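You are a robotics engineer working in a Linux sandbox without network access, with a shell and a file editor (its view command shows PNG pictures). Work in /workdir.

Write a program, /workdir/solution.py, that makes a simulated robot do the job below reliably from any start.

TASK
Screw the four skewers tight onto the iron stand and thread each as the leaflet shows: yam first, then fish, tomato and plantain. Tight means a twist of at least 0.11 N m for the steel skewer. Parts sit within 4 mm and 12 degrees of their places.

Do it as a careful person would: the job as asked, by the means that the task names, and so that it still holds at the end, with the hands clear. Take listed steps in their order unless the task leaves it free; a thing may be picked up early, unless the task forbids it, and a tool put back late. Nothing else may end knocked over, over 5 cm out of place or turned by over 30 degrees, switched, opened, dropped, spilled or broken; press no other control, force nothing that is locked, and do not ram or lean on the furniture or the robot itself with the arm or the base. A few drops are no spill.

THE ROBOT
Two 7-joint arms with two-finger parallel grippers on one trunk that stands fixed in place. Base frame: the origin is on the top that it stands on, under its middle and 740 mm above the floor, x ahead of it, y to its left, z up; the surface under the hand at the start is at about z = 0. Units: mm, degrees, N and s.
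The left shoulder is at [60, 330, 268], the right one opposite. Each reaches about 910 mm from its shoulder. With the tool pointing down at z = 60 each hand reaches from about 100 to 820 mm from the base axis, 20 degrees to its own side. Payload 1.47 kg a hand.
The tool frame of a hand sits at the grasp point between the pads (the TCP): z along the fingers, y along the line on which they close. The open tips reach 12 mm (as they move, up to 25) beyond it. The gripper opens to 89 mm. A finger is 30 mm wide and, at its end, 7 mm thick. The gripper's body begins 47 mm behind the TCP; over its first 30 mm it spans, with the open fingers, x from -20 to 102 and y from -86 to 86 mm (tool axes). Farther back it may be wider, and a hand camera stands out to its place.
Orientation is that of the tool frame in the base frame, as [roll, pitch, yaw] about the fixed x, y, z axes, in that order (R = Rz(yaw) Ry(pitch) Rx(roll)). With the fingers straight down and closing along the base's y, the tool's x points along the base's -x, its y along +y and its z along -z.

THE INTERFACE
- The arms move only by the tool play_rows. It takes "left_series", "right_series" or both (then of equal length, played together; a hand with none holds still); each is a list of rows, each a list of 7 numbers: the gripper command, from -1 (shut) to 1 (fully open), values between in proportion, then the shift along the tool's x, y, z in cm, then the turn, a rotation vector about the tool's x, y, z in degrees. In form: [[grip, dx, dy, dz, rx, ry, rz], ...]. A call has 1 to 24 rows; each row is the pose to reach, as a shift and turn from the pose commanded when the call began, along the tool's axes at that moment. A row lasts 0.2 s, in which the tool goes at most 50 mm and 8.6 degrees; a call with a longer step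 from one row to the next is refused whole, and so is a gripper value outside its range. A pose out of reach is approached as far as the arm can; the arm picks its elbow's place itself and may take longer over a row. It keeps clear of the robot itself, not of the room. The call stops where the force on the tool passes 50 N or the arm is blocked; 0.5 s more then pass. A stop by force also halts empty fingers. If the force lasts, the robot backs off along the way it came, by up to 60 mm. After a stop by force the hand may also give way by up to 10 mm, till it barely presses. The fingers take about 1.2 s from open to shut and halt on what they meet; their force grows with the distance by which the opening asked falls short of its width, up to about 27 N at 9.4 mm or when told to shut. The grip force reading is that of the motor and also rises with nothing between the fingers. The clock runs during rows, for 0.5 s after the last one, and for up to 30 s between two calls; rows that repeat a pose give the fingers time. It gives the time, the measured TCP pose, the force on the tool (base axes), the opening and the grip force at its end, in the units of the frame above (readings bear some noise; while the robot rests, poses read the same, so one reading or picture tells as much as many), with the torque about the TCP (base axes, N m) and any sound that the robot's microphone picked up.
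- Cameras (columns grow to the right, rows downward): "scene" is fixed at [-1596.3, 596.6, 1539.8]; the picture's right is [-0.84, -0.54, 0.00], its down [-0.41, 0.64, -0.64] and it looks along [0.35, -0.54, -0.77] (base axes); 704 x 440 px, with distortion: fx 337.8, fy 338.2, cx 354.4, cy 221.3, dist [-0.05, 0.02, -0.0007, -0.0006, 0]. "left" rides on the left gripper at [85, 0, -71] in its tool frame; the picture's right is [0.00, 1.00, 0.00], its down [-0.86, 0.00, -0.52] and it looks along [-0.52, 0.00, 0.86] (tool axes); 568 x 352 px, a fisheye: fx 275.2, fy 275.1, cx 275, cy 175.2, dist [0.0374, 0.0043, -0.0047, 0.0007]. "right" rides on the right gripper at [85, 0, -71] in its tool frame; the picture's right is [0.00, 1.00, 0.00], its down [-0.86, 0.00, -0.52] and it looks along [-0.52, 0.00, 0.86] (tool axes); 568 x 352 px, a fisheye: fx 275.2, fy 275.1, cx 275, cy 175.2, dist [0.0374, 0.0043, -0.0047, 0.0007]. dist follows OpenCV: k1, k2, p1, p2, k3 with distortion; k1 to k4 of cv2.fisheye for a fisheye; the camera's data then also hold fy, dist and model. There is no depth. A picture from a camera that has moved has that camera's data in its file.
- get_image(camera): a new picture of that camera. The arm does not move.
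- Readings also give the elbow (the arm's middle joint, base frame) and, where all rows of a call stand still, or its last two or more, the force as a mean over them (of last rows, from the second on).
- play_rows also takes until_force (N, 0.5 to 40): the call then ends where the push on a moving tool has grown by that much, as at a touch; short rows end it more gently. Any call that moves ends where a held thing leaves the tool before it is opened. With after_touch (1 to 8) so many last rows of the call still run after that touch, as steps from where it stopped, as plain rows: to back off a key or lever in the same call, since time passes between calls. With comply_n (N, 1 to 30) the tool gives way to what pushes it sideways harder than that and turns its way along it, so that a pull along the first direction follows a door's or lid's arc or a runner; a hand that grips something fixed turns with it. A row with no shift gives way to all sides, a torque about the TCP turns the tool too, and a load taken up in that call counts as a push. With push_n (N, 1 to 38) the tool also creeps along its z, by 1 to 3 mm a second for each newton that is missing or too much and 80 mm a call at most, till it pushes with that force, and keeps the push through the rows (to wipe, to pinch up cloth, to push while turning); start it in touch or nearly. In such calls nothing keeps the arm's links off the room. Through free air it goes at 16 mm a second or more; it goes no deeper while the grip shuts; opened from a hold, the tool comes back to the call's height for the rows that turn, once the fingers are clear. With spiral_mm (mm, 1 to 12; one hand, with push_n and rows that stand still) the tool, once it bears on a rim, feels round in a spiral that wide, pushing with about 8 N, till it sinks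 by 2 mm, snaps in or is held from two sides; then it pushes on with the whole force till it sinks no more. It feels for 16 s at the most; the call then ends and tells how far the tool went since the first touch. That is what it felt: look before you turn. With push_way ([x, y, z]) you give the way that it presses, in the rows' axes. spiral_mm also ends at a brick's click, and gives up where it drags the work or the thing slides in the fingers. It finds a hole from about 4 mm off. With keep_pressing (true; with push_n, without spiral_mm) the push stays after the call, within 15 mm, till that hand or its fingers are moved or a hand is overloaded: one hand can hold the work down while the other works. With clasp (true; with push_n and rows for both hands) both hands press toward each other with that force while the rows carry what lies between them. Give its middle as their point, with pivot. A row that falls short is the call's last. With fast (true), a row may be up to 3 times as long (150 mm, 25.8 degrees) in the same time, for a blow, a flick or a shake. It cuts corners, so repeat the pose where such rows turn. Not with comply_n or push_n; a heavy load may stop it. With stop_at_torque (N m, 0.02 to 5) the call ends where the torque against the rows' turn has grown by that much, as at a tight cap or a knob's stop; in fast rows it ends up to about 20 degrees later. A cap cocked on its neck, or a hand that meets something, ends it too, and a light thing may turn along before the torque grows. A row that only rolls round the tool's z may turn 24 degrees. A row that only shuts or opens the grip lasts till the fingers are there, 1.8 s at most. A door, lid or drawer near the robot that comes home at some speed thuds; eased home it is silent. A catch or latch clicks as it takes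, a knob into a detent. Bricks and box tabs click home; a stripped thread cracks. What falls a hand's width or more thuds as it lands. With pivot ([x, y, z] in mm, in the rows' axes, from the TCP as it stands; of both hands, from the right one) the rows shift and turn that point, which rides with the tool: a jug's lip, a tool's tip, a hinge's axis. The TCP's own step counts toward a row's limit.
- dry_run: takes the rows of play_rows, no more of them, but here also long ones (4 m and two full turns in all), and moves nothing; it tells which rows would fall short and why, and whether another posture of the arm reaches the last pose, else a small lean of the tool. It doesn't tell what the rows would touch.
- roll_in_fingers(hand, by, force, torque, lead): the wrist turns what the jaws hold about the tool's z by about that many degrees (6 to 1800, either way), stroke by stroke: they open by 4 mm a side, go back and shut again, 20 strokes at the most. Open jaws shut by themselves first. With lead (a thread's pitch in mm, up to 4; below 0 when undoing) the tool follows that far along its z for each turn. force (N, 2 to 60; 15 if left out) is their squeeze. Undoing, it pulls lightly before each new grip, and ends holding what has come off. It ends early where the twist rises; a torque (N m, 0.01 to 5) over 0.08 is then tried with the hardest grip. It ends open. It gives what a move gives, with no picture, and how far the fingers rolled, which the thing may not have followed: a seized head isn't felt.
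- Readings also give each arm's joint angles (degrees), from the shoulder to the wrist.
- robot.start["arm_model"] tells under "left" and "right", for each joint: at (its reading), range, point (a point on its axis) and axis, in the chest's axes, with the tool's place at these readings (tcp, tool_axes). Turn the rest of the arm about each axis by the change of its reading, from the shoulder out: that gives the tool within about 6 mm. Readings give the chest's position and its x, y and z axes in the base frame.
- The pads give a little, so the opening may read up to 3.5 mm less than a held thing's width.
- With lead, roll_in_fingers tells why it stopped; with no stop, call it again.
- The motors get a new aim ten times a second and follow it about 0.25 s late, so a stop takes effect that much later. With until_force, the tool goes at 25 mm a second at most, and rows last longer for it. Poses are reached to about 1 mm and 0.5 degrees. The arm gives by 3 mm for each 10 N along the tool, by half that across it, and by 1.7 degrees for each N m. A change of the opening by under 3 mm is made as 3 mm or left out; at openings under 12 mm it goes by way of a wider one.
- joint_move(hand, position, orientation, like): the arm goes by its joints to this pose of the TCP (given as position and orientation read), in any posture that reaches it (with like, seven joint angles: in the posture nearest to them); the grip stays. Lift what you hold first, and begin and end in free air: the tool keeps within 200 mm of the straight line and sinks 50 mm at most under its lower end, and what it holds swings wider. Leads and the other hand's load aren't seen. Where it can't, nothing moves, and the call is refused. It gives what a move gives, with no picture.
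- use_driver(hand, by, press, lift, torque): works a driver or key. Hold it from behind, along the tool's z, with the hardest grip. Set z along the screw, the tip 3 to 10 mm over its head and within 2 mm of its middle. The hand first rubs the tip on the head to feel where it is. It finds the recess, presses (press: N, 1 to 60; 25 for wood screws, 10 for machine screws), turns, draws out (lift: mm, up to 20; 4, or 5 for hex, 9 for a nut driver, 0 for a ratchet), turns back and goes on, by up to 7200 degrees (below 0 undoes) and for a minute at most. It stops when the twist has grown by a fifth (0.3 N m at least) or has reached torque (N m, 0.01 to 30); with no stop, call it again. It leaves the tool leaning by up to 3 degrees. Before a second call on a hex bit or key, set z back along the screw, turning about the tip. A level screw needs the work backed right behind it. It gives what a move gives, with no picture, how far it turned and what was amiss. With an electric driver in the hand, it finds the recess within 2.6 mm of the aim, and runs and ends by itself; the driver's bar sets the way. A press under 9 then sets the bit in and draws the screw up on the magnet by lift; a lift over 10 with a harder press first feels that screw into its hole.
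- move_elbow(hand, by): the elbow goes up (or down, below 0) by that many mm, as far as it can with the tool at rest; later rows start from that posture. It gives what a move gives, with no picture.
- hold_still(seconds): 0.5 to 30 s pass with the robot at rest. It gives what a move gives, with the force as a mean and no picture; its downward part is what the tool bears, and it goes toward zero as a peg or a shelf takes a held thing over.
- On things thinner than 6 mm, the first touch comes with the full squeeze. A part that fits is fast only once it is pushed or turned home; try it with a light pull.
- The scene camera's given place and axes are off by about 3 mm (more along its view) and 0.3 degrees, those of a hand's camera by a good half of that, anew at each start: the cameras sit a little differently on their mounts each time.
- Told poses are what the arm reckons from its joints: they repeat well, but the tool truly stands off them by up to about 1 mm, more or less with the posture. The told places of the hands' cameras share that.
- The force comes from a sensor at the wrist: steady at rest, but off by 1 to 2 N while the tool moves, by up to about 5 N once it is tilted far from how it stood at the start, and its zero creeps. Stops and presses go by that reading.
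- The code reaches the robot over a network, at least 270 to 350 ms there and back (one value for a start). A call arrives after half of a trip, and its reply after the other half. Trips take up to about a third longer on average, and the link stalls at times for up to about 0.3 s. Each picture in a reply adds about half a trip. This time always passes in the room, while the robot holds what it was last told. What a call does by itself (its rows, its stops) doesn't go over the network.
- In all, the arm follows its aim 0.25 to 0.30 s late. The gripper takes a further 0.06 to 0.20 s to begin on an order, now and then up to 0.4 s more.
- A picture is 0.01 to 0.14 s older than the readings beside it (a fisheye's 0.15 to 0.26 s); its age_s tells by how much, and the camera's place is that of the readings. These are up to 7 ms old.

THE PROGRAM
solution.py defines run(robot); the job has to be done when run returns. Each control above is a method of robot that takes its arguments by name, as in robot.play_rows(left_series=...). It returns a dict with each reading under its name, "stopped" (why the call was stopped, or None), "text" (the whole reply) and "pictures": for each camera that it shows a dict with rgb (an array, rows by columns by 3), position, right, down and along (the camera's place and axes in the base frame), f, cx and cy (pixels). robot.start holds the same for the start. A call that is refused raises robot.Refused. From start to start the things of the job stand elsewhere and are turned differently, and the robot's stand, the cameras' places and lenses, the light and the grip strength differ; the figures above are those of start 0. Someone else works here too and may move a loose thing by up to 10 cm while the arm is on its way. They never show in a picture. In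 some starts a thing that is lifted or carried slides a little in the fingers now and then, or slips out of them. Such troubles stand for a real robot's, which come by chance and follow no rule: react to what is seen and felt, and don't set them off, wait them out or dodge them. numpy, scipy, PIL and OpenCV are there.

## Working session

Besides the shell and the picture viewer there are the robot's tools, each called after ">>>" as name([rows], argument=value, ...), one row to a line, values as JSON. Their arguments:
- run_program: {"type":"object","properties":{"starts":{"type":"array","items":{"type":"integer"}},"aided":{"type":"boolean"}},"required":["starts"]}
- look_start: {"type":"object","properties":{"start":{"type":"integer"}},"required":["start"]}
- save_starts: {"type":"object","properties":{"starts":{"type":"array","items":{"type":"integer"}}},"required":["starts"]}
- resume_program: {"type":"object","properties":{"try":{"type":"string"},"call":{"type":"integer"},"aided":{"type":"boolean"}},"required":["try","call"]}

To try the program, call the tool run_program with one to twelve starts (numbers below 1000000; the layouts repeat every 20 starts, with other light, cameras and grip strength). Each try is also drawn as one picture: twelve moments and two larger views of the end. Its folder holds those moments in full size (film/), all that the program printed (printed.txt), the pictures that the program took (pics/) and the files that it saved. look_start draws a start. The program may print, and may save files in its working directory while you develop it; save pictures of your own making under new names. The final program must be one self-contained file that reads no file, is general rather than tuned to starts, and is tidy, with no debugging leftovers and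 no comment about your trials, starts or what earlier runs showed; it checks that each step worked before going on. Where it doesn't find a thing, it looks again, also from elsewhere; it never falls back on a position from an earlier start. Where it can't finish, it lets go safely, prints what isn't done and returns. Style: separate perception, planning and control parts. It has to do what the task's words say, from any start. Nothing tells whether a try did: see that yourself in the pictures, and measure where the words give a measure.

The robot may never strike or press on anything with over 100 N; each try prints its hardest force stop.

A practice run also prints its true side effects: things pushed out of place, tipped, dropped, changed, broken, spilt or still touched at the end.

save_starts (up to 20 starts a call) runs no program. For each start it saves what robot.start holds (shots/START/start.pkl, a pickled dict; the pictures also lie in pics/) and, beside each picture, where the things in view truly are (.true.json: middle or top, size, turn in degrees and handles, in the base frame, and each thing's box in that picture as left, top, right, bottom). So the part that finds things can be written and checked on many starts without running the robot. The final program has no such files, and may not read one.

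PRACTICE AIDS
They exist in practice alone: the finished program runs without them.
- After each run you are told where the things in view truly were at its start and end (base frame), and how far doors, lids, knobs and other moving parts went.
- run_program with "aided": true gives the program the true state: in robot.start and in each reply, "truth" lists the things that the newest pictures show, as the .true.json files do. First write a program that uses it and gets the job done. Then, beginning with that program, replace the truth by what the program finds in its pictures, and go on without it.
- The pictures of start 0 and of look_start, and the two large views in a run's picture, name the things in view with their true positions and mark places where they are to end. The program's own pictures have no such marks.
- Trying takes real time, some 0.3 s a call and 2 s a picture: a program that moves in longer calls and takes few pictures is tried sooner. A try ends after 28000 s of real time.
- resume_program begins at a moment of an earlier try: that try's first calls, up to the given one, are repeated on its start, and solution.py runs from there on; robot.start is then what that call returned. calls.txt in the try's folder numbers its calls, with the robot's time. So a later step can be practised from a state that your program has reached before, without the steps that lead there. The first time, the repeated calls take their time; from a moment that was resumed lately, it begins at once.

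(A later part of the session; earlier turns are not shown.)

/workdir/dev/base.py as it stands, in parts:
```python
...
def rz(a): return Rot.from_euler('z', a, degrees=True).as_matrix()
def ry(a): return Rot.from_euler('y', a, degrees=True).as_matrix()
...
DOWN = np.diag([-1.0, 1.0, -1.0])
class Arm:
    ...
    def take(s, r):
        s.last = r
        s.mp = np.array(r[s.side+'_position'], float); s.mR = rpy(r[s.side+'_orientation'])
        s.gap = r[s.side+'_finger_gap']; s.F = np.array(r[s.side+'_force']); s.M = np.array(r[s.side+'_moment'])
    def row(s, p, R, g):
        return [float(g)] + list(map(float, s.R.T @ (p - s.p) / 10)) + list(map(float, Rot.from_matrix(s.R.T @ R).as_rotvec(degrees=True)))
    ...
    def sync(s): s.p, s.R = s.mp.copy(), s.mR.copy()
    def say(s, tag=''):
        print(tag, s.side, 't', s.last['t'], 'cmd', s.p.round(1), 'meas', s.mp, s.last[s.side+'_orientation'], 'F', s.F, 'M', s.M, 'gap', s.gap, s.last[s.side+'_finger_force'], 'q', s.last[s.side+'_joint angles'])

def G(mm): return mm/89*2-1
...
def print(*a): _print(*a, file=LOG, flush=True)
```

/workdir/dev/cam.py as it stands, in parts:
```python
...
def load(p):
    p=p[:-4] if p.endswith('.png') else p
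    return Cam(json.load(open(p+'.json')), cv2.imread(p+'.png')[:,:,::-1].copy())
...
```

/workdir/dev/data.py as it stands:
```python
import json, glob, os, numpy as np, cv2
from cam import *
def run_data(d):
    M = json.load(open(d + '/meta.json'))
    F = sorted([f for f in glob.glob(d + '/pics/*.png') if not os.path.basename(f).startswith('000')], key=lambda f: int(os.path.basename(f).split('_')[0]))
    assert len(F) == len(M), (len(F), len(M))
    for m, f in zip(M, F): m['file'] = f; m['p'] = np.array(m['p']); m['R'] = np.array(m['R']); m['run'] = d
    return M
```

View /workdir/pics/m1.png

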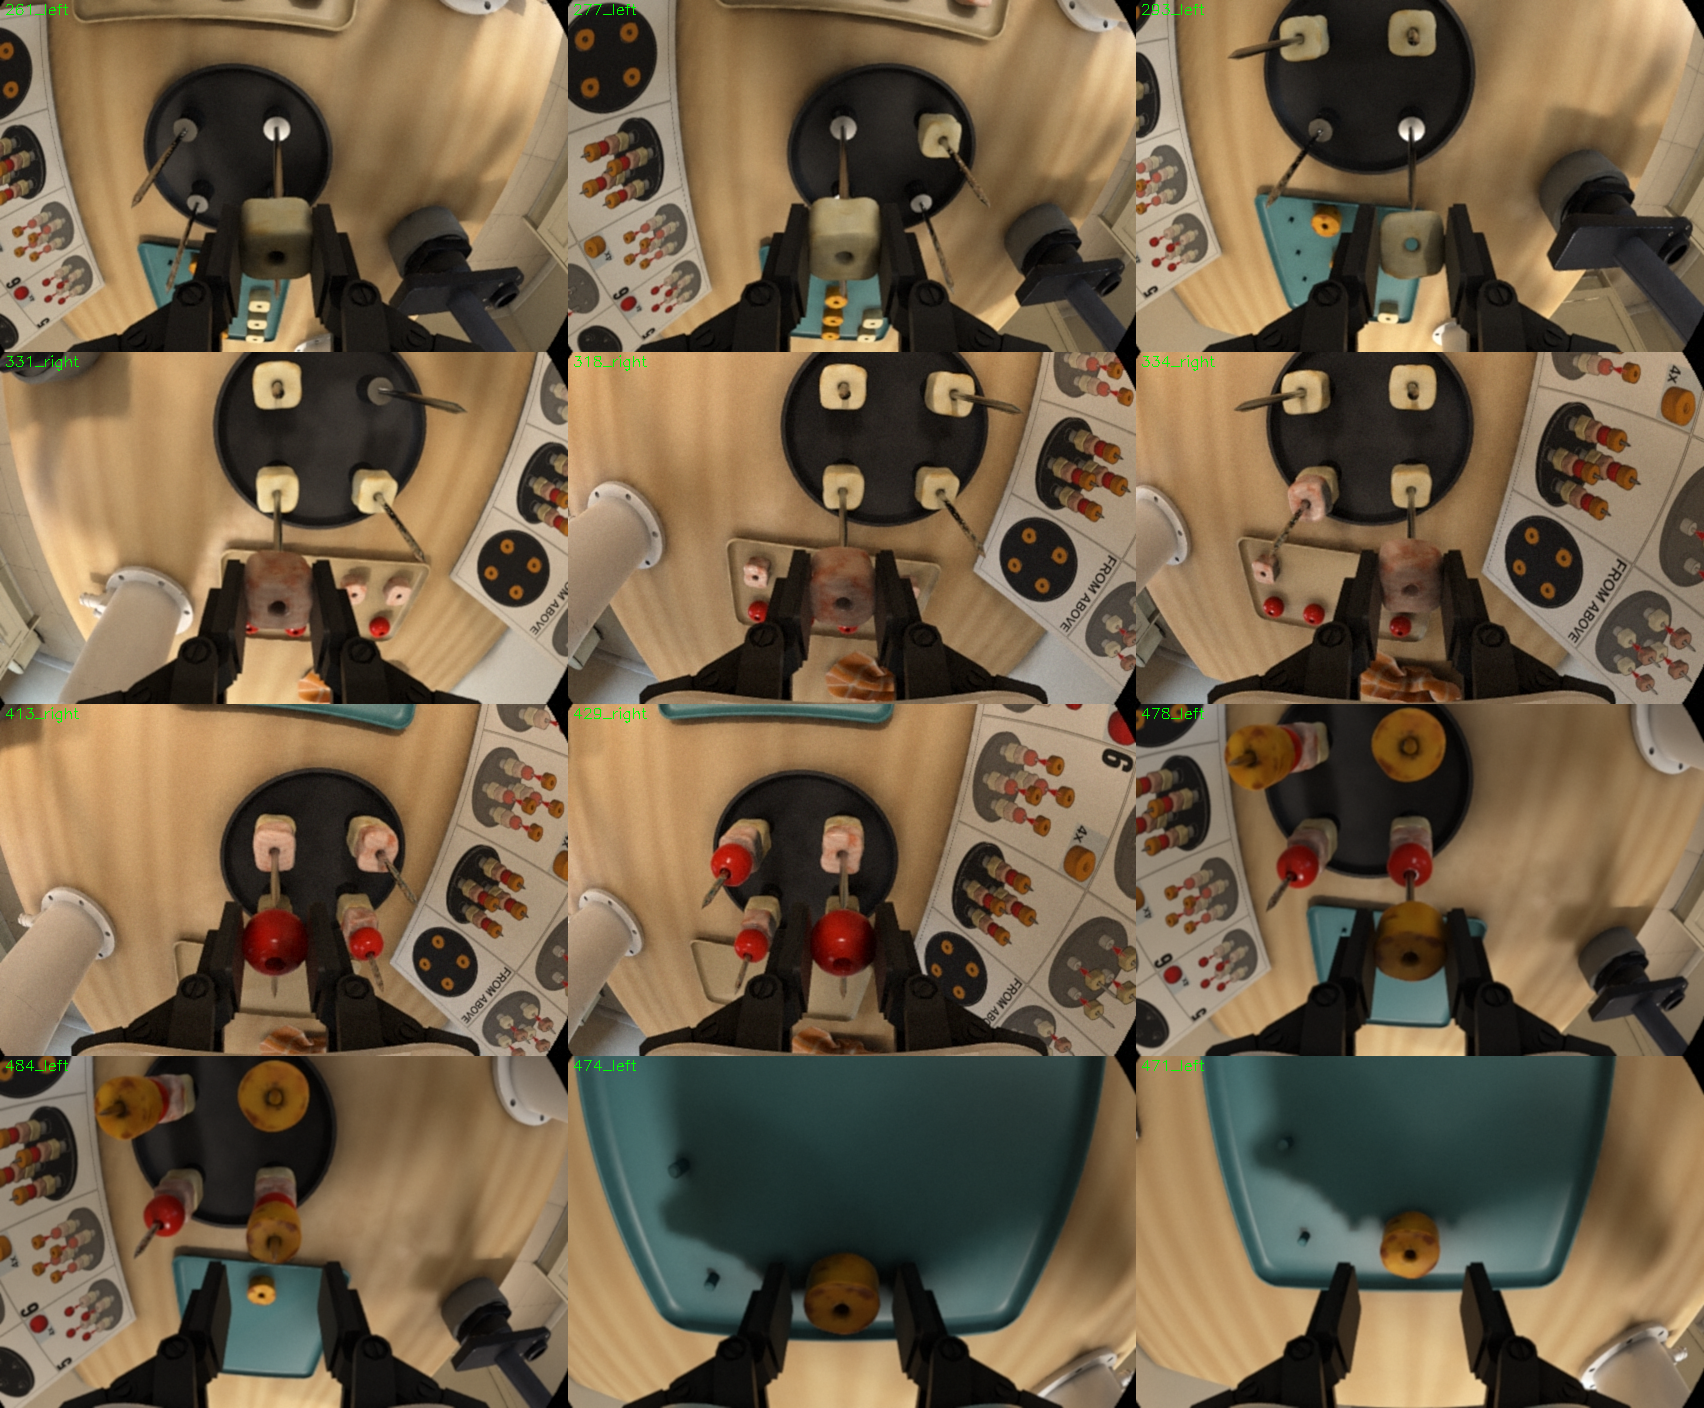

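```bash
cd /workdir/dev; python3 - <<'E'
from data import *
for d in ('109','111'):
    M=run_data('../runs/013_start'+d); last={}
    for m in M:
        st=[t for t in m['truth'] if 'stand' in t['name']]
        for t in m['truth']:
            if 'steel' in t['name']:
                k=tuple(np.round(np.array(t['centre'][:2])/20).astype(int)); v=(t['centre'][2],t['yaw'],t['tilt'])
                if last.get(k)!=v: print(d,m['tag'],t, st[0]['yaw'] if st else None); last[k]=v
E
python3 - <<'E'
import pickle,json
d=pickle.load(open('/workdir/shots/0/start.pkl','rb'))
print(d.keys()); print(json.dumps(d['arm_model'],default=lambda x:list(x))[:2500])
E
cat ../runs/013_start109/calls.txt | sed -n 1,5p; tail -3 ../runs/013_start109/calls.txt
```

```text
109 tilt_high {'name': 'steel skewer', 'centre': [336.0, 253.0, 66.0], 'yaw': -90.0, 'tilt': 0} -84.0
109 skewer_held {'name': 'steel skewer', 'centre': [282.0, -49.0, 147.0], 'yaw': -90.0, 'tilt': 0} -84.0
109 tilt_high {'name': 'steel skewer', 'centre': [282.0, -50.0, 78.0], 'yaw': -66.0, 'tilt': 0} -84.0
111 skewer_free {'name': 'steel skewer', 'centre': [387.0, 94.0, 66.0], 'yaw': -90.0, 'tilt': 0} -84.0
111 tilt_high {'name': 'steel skewer', 'centre': [387.0, 36.0, 66.0], 'yaw': -90.0, 'tilt': 0} -84.0
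111 skewer_held {'name': 'steel skewer', 'centre': [386.0, 153.0, 66.0], 'yaw': -90.0, 'tilt': 0} -84.0
111 tilt_high {'name': 'steel skewer', 'centre': [408.0, -230.0, 78.0], 'yaw': -64.0, 'tilt': 0} -84.0
111 skewer_held {'name': 'steel skewer', 'centre': [323.0, -160.0, 147.0], 'yaw': -90.0, 'tilt': 0} -84.0
111 tilt_high {'name': 'steel skewer', 'centre': [322.0, -161.0, 78.0], 'yaw': -65.0, 'tilt': 0} -84.0
111 skewer_over {'name': 'steel skewer', 'centre': [400.0, -152.0, 93.0], 'yaw': -90.0, 'tilt': 0} -84.0
111 skewer_free {'name': 'steel skewer', 'centre': [400.0, -153.0, 81.0], 'yaw': -90.0, 'tilt': 0} -84.0
111 tilt_high {'name': 'steel skewer', 'centre': [400.0, -153.0, 78.0], 'yaw': -65.0, 'tilt': 0} -84.0
111 around {'name': 'steel skewer', 'centre': [322.0, -161.0, 78.0], 'yaw': -80.0, 'tilt': 0} -84.0
111 around {'name': 'steel skewer', 'centre': [400.0, -153.0, 78.0], 'yaw': -79.0, 'tilt': 0} -84.0
dict_keys(['stopped', 'text', 't', 'left_position', 'left_orientation', 'left_force', 'left_moment', 'left_finger_gap', 'left_finger_force', 'left_joint angles', 'left_elbow', 'right_position', 'right_orientation', 'right_force', 'right_moment', 'right_finger_gap', 'right_finger_force', 'right_joint angles', 'right_elbow', 'chest position', 'chest axes', 'pictures', 'arm_model'])
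{"left": {"at": [37.98, -17.9, -15.5, 130.22, -5.14, 67.14, -154.84], "range": [[-175.0, 175.0], [-116.0, 118.0], [-175.0, 175.0], [-3.0, 181.0], [-175.0, 175.0], [-95.0, 178.0], [-175.0, 175.0]], "point": [[60.0, 330.0, 0.0], [60.0, 330.0, 0.0], [-11.0, 385.4, 278.9], [35.6, 366.8, 294.4], [351.3, 226.0, 232.5], [351.3, 226.0, 232.5], [420.1, 193.7, 135.6]], "axis": [[0.0, 0.0, -1.0], [0.6154, 0.7882, 0.0], [0.2422, -0.1891, -0.9516], [0.3925, 0.9161, -0.0821], [-0.8339, 0.3921, 0.3883], [0.4257, 0.9049, 0.0004], [-0.0003, -0.0003, 1.0]], "slides": [false, false, false, false, false, false, false], "tcp": [420.1, 193.8, -14.2], "tool_axes": [[-1.0, 0.0005, -0.0003], [0.0005, 1.0, 0.0003], [0.0003, 0.0003, -1.0]]}, "right": {"at": [49.21, -19.67, -12.56, 122.3, -4.31, 76.97, -141.65], "range": [[-175.0, 175.0], [-116.0, 118.0], [-175.0, 175.0], [-3.0, 181.0], [-175.0, 175.0], [-95.0, 178.0], [-175.0, 175.0]], "point": [[60.0, -330.0, 0.0], [60.0, -330.0, 0.0], [-4.4, -404.7, 275.9], [35.7, -375.6, 293.2], [314.8, -162.4, 291.2], [314.8, -162.4, 291.2], [374.4, -115.3, 194.2]], "axis": [[0.0, 0.0, 1.0], [-0.7571, 0.6533, 0.0], [-0.2199, -0.2548, 0.9417], [-0.6051, 0.7928, 0.0732], [0.7642, 0.6042, -0.2256], [-0.6202, 0.7845, 0.0], [-0.0001, -0.0001, -1.0]], "slides": [false, false, false, false, false, false, false], "tcp": [374.4, -115.3, 44.4], "tool_axes": [[-1.0, 0.0004, 0.0001], [0.0004, 1.0, -0.0001], [-0.0001, -0.0001, -1.0]]}}
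1 2.1 s play_rows
2 2.5 s get_image
3 5.6 s play_rows
4 5.9 s get_image
5 8.0 s play_rows
522 860.2 s get_image
523 863.9 s play_rows
524 864.2 s get_image
```

```bash
cd /workdir; grep -l roll_in_fingers runs/*/solution.py; for d in $(grep -l roll_in_fingers runs/*/solution.py); do D=$(dirname $d); echo == $D; grep -n roll_in $d | cut -c1-250; grep -i -n "roll\|twist" $D/log.txt $D/printed.txt | cut -c1-420 | head -12; done
```

```text
runs/005_start0/solution.py
runs/008_start0/solution.py
== runs/005_start0
60:        r = robot.roll_in_fingers(hand='left', by=720, force=20, torque=0.15, lead=1.0); L.take(r); L.sync(); L.say('roll'); short(r)
runs/005_start0/printed.txt:19:roll left t 97.0 cmd [ 285.2 -182.5  112.6] meas [ 285.2 -182.5  112.6] [-179.5, -0.7, 109.5] F [0.1 0.  0. ] M [0.01 0.   0.  ] gap 12.8 0.0 q [28.4, 32.5, 44.2, 102.6, -26.2, 56.5, -167.3]
runs/005_start0/printed.txt:20:   TEXT ['fingers rolled: 540.0', 'strokes: 7'] [('stopped', None), ('t', 97.0), ('fingers rolled', 540.0), ('strokes', 7), ('truth', [{'name': 'iron skewer stand', 'centre': [241.0, -150.0, 13.0], 'size': [184.0, 181.0, 26.0], 'yaw': -82.0, 'tilt': 0, 'foot_top_z': [0.0, 26.0]}, {'name': 'yam chunk', 'centre': [209.0, 202.0, 15.0], 'size': [31.0, 31.0, 22.0], 'yaw': -90.0, 'tilt': 0, '
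runs/005_start0/printed.txt:21:PIC roll
runs/005_start0/printed.txt:22:roll left t 166.2 cmd [ 284.1 -180.3  110.8] meas [ 284.1 -180.3  110.8] [-179.4, -1.1, 101.2] F [0.2 0.  0.1] M [0.01 0.02 0.  ] gap 12.8 0.0 q [21.6, 37.3, 53.6, 102.1, -33.8, 59.7, -170.7]
runs/005_start0/printed.txt:23:   TEXT ['fingers rolled: 661.0', 'strokes: 8'] [('stopped', None), ('t', 166.2), ('fingers rolled', 661.0), ('strokes', 8), ('truth', [{'name': 'iron skewer stand', 'centre': [239.0, -149.0, 13.0], 'size': [184.0, 181.0, 26.0], 'yaw': -80.0, 'tilt': 0, 'foot_top_z': [0.0, 26.0]}, {'name': 'yam chunk', 'centre': [209.0, 202.0, 15.0], 'size': [31.0, 31.0, 22.0], 'yaw': -90.0, 'tilt': 0, 
runs/005_start0/printed.txt:24:PIC roll
runs/005_start0/printed.txt:25:roll left t 227.1 cmd [ 276.5 -181.5  110.8] meas [ 276.5 -181.5  110.8] [-179.1, -0.6, 94.7] F [ 0.2  0.2 -0.1] M [-0.02  0.03  0.  ] gap 12.8 0.1 q [19.3, 39.1, 57.4, 102.7, -36.8, 60.3, -174.7]
runs/005_start0/printed.txt:26:   TEXT ['fingers rolled: 540.0', 'strokes: 7'] [('stopped', None), ('t', 227.1), ('fingers rolled', 540.0), ('strokes', 7), ('truth', [{'name': 'iron skewer stand', 'centre': [232.0, -148.0, 13.0], 'size': [184.0, 181.0, 26.0], 'yaw': -82.0, 'tilt': 0, 'foot_top_z': [0.0, 26.0]}, {'name': 'yam chunk', 'centre': [209.0, 202.0, 15.0], 'size': [31.0, 31.0, 22.0], 'yaw': -90.0, 'tilt': 0, 
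runs/005_start0/printed.txt:27:PIC roll
runs/005_start0/printed.txt:28:roll left t 296.8 cmd [ 274.  -180.1  110.6] meas [ 274.  -180.1  110.6] [-178.3, -0.9, 99.5] F [0.1 0.  0.4] M [0.   0.03 0.  ] gap 52.4 0.1 q [18.8, 39.4, 57.9, 102.9, -36.3, 60.5, -170.2]
runs/005_start0/printed.txt:29:   TEXT ['fingers rolled: 471.0', 'strokes: 6'] [('stopped', None), ('t', 296.8), ('fingers rolled', 471.0), ('strokes', 6), ('truth', [{'name': 'iron skewer stand', 'centre': [230.0, -147.0, 13.0], 'size': [184.0, 181.0, 26.0], 'yaw': -82.0, 'tilt': 0, 'foot_top_z': [0.0, 26.0]}, {'name': 'yam chunk', 'centre': [209.0, 202.0, 15.0], 'size': [31.0, 31.0, 22.0], 'yaw': -90.0, 'tilt': 0, 
runs/005_start0/printed.txt:30:PIC roll
== runs/008_start0
65:        r = robot.roll_in_fingers(hand='left', by=120, force=60, torque=tq, lead=1.0); L.take(r); L.sync(); L.say()
runs/008_start0/log.txt:21:['fingers rolled: 120.0', 'strokes: 2'] [([247.0, -154.0], -84.0)]
runs/008_start0/log.txt:23:['fingers rolled: 120.0', 'strokes: 2'] [([247.0, -154.0], -84.0)]grep: runs/005_start0/log.txt: No such file or directory
```

```bash
cd /workdir; cat > dev/aided2.py <<'E'
META = []
def run(robot):
    try: job(robot)
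    finally: json.dump(META, open('meta.json', 'w'))

def job(robot):
    L, R = Arm(robot, 'left'), Arm(robot, 'right')
    S = {'truth': robot.start['truth']}
    def things(n): return [t for t in S['truth'] if n in t['name']]
    def extra(r): return [l[:100] for l in r['text'].split('\n') if not l.startswith(('left', 'right', 'chest', 't:'))]
    def shot(a, tag, **kw):
        r = robot.get_image(camera=a.side); S['truth'] = r['truth']
        META.append(dict(tag=tag, side=a.side, p=a.mp.tolist(), R=a.mR.tolist(), gap=a.gap, q=a.last[a.side + '_joint angles'], truth=[{k: t[k] for k in ('name', 'centre', 'yaw', 'tilt')} for t in r['truth']], **kw))
    def go(a, *x, **k):
        r = a.go(*x, **k); e = extra(r); S['truth'] = r['truth']
        if e and not r['stopped']: print('   EXTRA', e)
        d = np.linalg.norm(a.p - a.mp); ang = Rot.from_matrix(a.R.T @ a.mR).magnitude() * 57.3
        if d > 4 or ang > 3: a.say('SHORT %.1f %.1f' % (d, ang)); a.sync()
        return r
    def settle(a, p, off=np.zeros(3), tol=0.6):
        for i in range(3):
            e = p - (a.mp + a.mR @ off); 
            if np.hypot(*e[:2]) < tol: break
            go(a, a.p + e * [0.8, 0.8, 0])
        return (a.mp + a.mR @ off - p).round(1)
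    def stand():
        t = things('stand')[0]; y = (t['yaw'] + 45) % 90 - 45
        c = np.array(t['centre'][:2] + [0])
        return c, y, [c + rz(y + a) @ [55, 0, 0] for a in (225, 315, 135, 45)]
    def turn(by, g, dz=0):
        n = int(np.ceil(abs(by) / 23))
        rows = [[g, 0, 0, 0, 0, 0, 0]] + [L.row(L.p + [0, 0, -dz * (i + 1) / n], L.R, g)[:4] + [0, 0, by * (i + 1) / n] for i in range(n)]
        r = robot.play_rows(left_series=rows); L.take(r); L.grip = g; S['truth'] = r['truth']
        L.p, L.R = L.p + [0, 0, -dz], L.R @ rz(by)
        if g == -1 or r['stopped']: print('  turn', by, L.mp, 'F', L.F, 'M', L.M, 'gap', L.gap, r['stopped'], sk())
    def sk(): return [(t['centre'], t['yaw'], t['tilt']) for t in things('steel') if t['centre'][1] < -40 and t['centre'][2] > 70]
    PL, PR = [300, 300, 240], [330, -470, 260]
    seed = int(abs(robot.start['left_position'][0]) * 10)
    go(R, PR, rz(-90) @ DOWN)
    # tightening
    yams = sorted([t['centre'] for t in things('yam')], key=lambda p: p[1]); yams = np.array(yams)
    u = (yams[-1] - yams[0]); u /= np.linalg.norm(u); v = np.array([u[1], -u[0], 0]); m = yams.mean(0) * [1, 1, 0]
    pegs = [m + v * 128 + u * k for k in (-87, -29, 29, 87)]
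    print('stand', things('stand')[0]['yaw'])
    for i, P in enumerate(pegs[:2]):
        Y = rz(90) @ DOWN
        go(L, P + [0, 0, 175], Y, grip=G(30)); shot(L, 'skewer_hover', at=P.tolist())
        r = go(L, P + [0, 0, 95], step=15); e = settle(L, P + [0, 0, 95]); shot(L, 'skewer_low', at=P.tolist())
        go(L, grip=-1); print('skewer', i, 'err', e, 'gap', L.gap, 'F', L.F, L.last['left_finger_force'], 't', L.last['t'])
        if L.gap < 3: print('NO SKEWER'); go(L, P + [0, 0, 175], grip=G(30)); continue
        off = L.mR.T @ (P + [0, 0, 4] - L.mp); off[1] = 0
        go(L, P + [0, 0, 185])
        A = stand()[2][i]
        go(L, A + [0, 0, 185]); shot(L, 'skewer_held', at=A.tolist(), off=off.tolist()); print('  gap', L.gap, [(L.mR.T @ (t['centre'] - L.mp)).round(1).tolist() + [t['tilt']] for t in things('steel') if t['centre'][2] > 90])
        if L.gap < 3: print('LOST SKEWER'); continue
        A = stand()[2][i]
        ok = False
        for dx, dy in [(0, 0), (1.5, 0), (-1.5, 0), (0, 1.5), (0, -1.5), (3, 0), (-3, 0), (0, 3), (0, -3)]:
            T = A + [dx, dy, 42]
            go(L, T - Y @ off, Y, step=15); e = settle(L, T, off)
            if dx == dy == 0: shot(L, 'skewer_over', at=A.tolist(), off=off.tolist())
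            F0 = L.F
            go(L, L.p - [0, 0, 26], step=2, until_force=2.5); print('  try', dx, dy, e, 'foot', (L.mp + L.mR @ off - A).round(1), 'dF', (L.F - F0).round(1), sk())
            if (L.mp + L.mR @ off)[2] < 21.5: ok = True; break
            go(L, L.p + [0, 0, 5])
        if not ok: print('NO INSERT'); break
        go(L, grip=G(16)); go(L, A + [0, 0, 110], Y); shot(L, 'skewer_free', at=A.tolist()); turn(-150, G(16))
        for k in range(5):
            turn(260, -1)
            if k < 4: turn(-260, G(16), dz=0.72)
        go(L, grip=G(20)); turn(-110, G(20))
        if i == 1:
            shot(L, 'seated', at=A.tolist()); print('before roll', sk())
            r = robot.roll_in_fingers(hand='left', by=90, force=60, torque=0.15); L.take(r); L.sync(); S['truth'] = r['truth']; L.grip = G(L.gap); print('after roll', sk(), extra(r))
        go(L, A + [0, 0, 185], grip=G(36))
        C = np.array([-15, 0, 25.])
        def pose(phi, z):
            Ro = rz(phi) @ ry(45) @ DOWN
            return A + [0, 0, z] - Ro @ C, Ro
        A = stand()[2][i]
        phi = 96 if i == 0 else 92
        go(L, *pose(phi, 165)); shot(L, 'tilt_high', at=A.tolist()); go(L, *pose(phi, 50), step=20)
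        for rep in range(2):
            go(L, *pose(phi, 18.5), step=5); e = settle(L, A + [0, 0, 18.5], C); L.say('  low ' + str(e)); d = L.p - pose(phi, 18.5)[0]
            if rep == 0: shot(L, 'tilt_low', at=A.tolist())
            F0, M0 = L.F, L.M
            def tq(tag):
                F, M = L.F - F0, L.M - M0
                print('  T', tag, 'phi %.1f' % np.degrees(np.arctan2(-L.mR[0,1], L.mR[1,1])), 'Mz %.2f' % M[2], 'axis %.3f' % (M[2] + np.cross((L.mp - A) / 1000, F)[2]), 'F', F.round(1), 'M', M.round(2), 'gap', L.gap, sk(), things('stand')[0]['yaw'])
            go(L, grip=-1); tq('shut')
            for ph in range(phi - 3, phi - 31, -3):
                p, Ro = pose(ph, 18.5); go(L, p + d, Ro, astep=2); tq(ph)
            go(L, grip=G(36)); tq('open')
        go(L, L.p + [0, 0, 150]); go(L, A + [0, 0, 200], Y)
    go(L, [275, 130, 240], DOWN); shot(L, 'survey')
    # carrying
    k = seed
    for name, a, w, yaw0 in (('yam', L, 31, 90), ('plantain', L, 33, 90), ('fish', R, 29, -90), ('tomato', R, 30, -90)):
        if name == 'fish': go(L, PL); go(R, [275, -370, 240], DOWN); shot(R, 'survey')
        base = np.array([60, 330 if a is L else -330])
        for t0 in things(name):
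            t = min(things(name), key=lambda t: np.linalg.norm(np.subtract(t['centre'], t0['centre'])))
            if np.linalg.norm(t['centre'][:2] - base) < 215 or t['tilt'] > 10: continue
            k += 1; short = (2.5, 3.5, 6)[k % 3]
            def cur(p): return min(things(name), key=lambda t: np.linalg.norm(t['centre'] - p))
            for look in range(3):
                P = np.array(t['centre'][:2] + [0]); dyaw = (t['yaw'] + 45) % 90 - 45 if name in ('yam', 'fish') else 0
                Y = rz(yaw0 + dyaw) @ DOWN
                if look == 0: go(a, P + [0, 0, 180], Y, grip=G(w + 15))
                go(a, P + [0, 0, 70], Y)
                t = cur(P + [0, 0, 15])
                if np.linalg.norm(np.subtract(t['centre'][:2], P[:2])) < 2: break
                print('MOVED', name, P, t)
            r = go(a, P + [0, 0, 31], step=8, until_force=4)
            go(a, grip=G(w - short)); out = []
            def rel():
                t = cur(a.mp); out.append(((a.mR.T @ (t['centre'] - a.mp)).round(0).tolist(), t['tilt'], a.last[a.side + '_finger_force'])); return np.linalg.norm(t['centre'] - a.mp) < 40
            rel(); lost = False
            for Q in (P + [0, 0, 195], P + [0, -100 if a is L else 100, 195], P + [0, 0, 195], P + [0, 0, 50]):
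                go(a, Q)
                if not rel(): lost = True; break
            print('CARRY', name, short, 'lost' if lost else 'ok', out)
            if lost: shot(a, 'lost', name=name); print('   ', [(t['centre'], t['yaw'], t['tilt']) for t in things(name)], a.last['t']); continue
            if abs(out[-1][0][2] - out[0][0][2]) > 2 or out[-1][1] > 3: shot(a, 'slid', name=name)
            go(a, P + [0, 0, 31.5 + max(0, out[-1][0][2] - out[0][0][2])], step=5); go(a, grip=G(w + 15)); go(a, P + [0, 0, 180])
    print('t', L.last['t'], R.last['t'])
E
cat dev/base.py dev/aided2.py > solution.py
```

```text
(no output)
```

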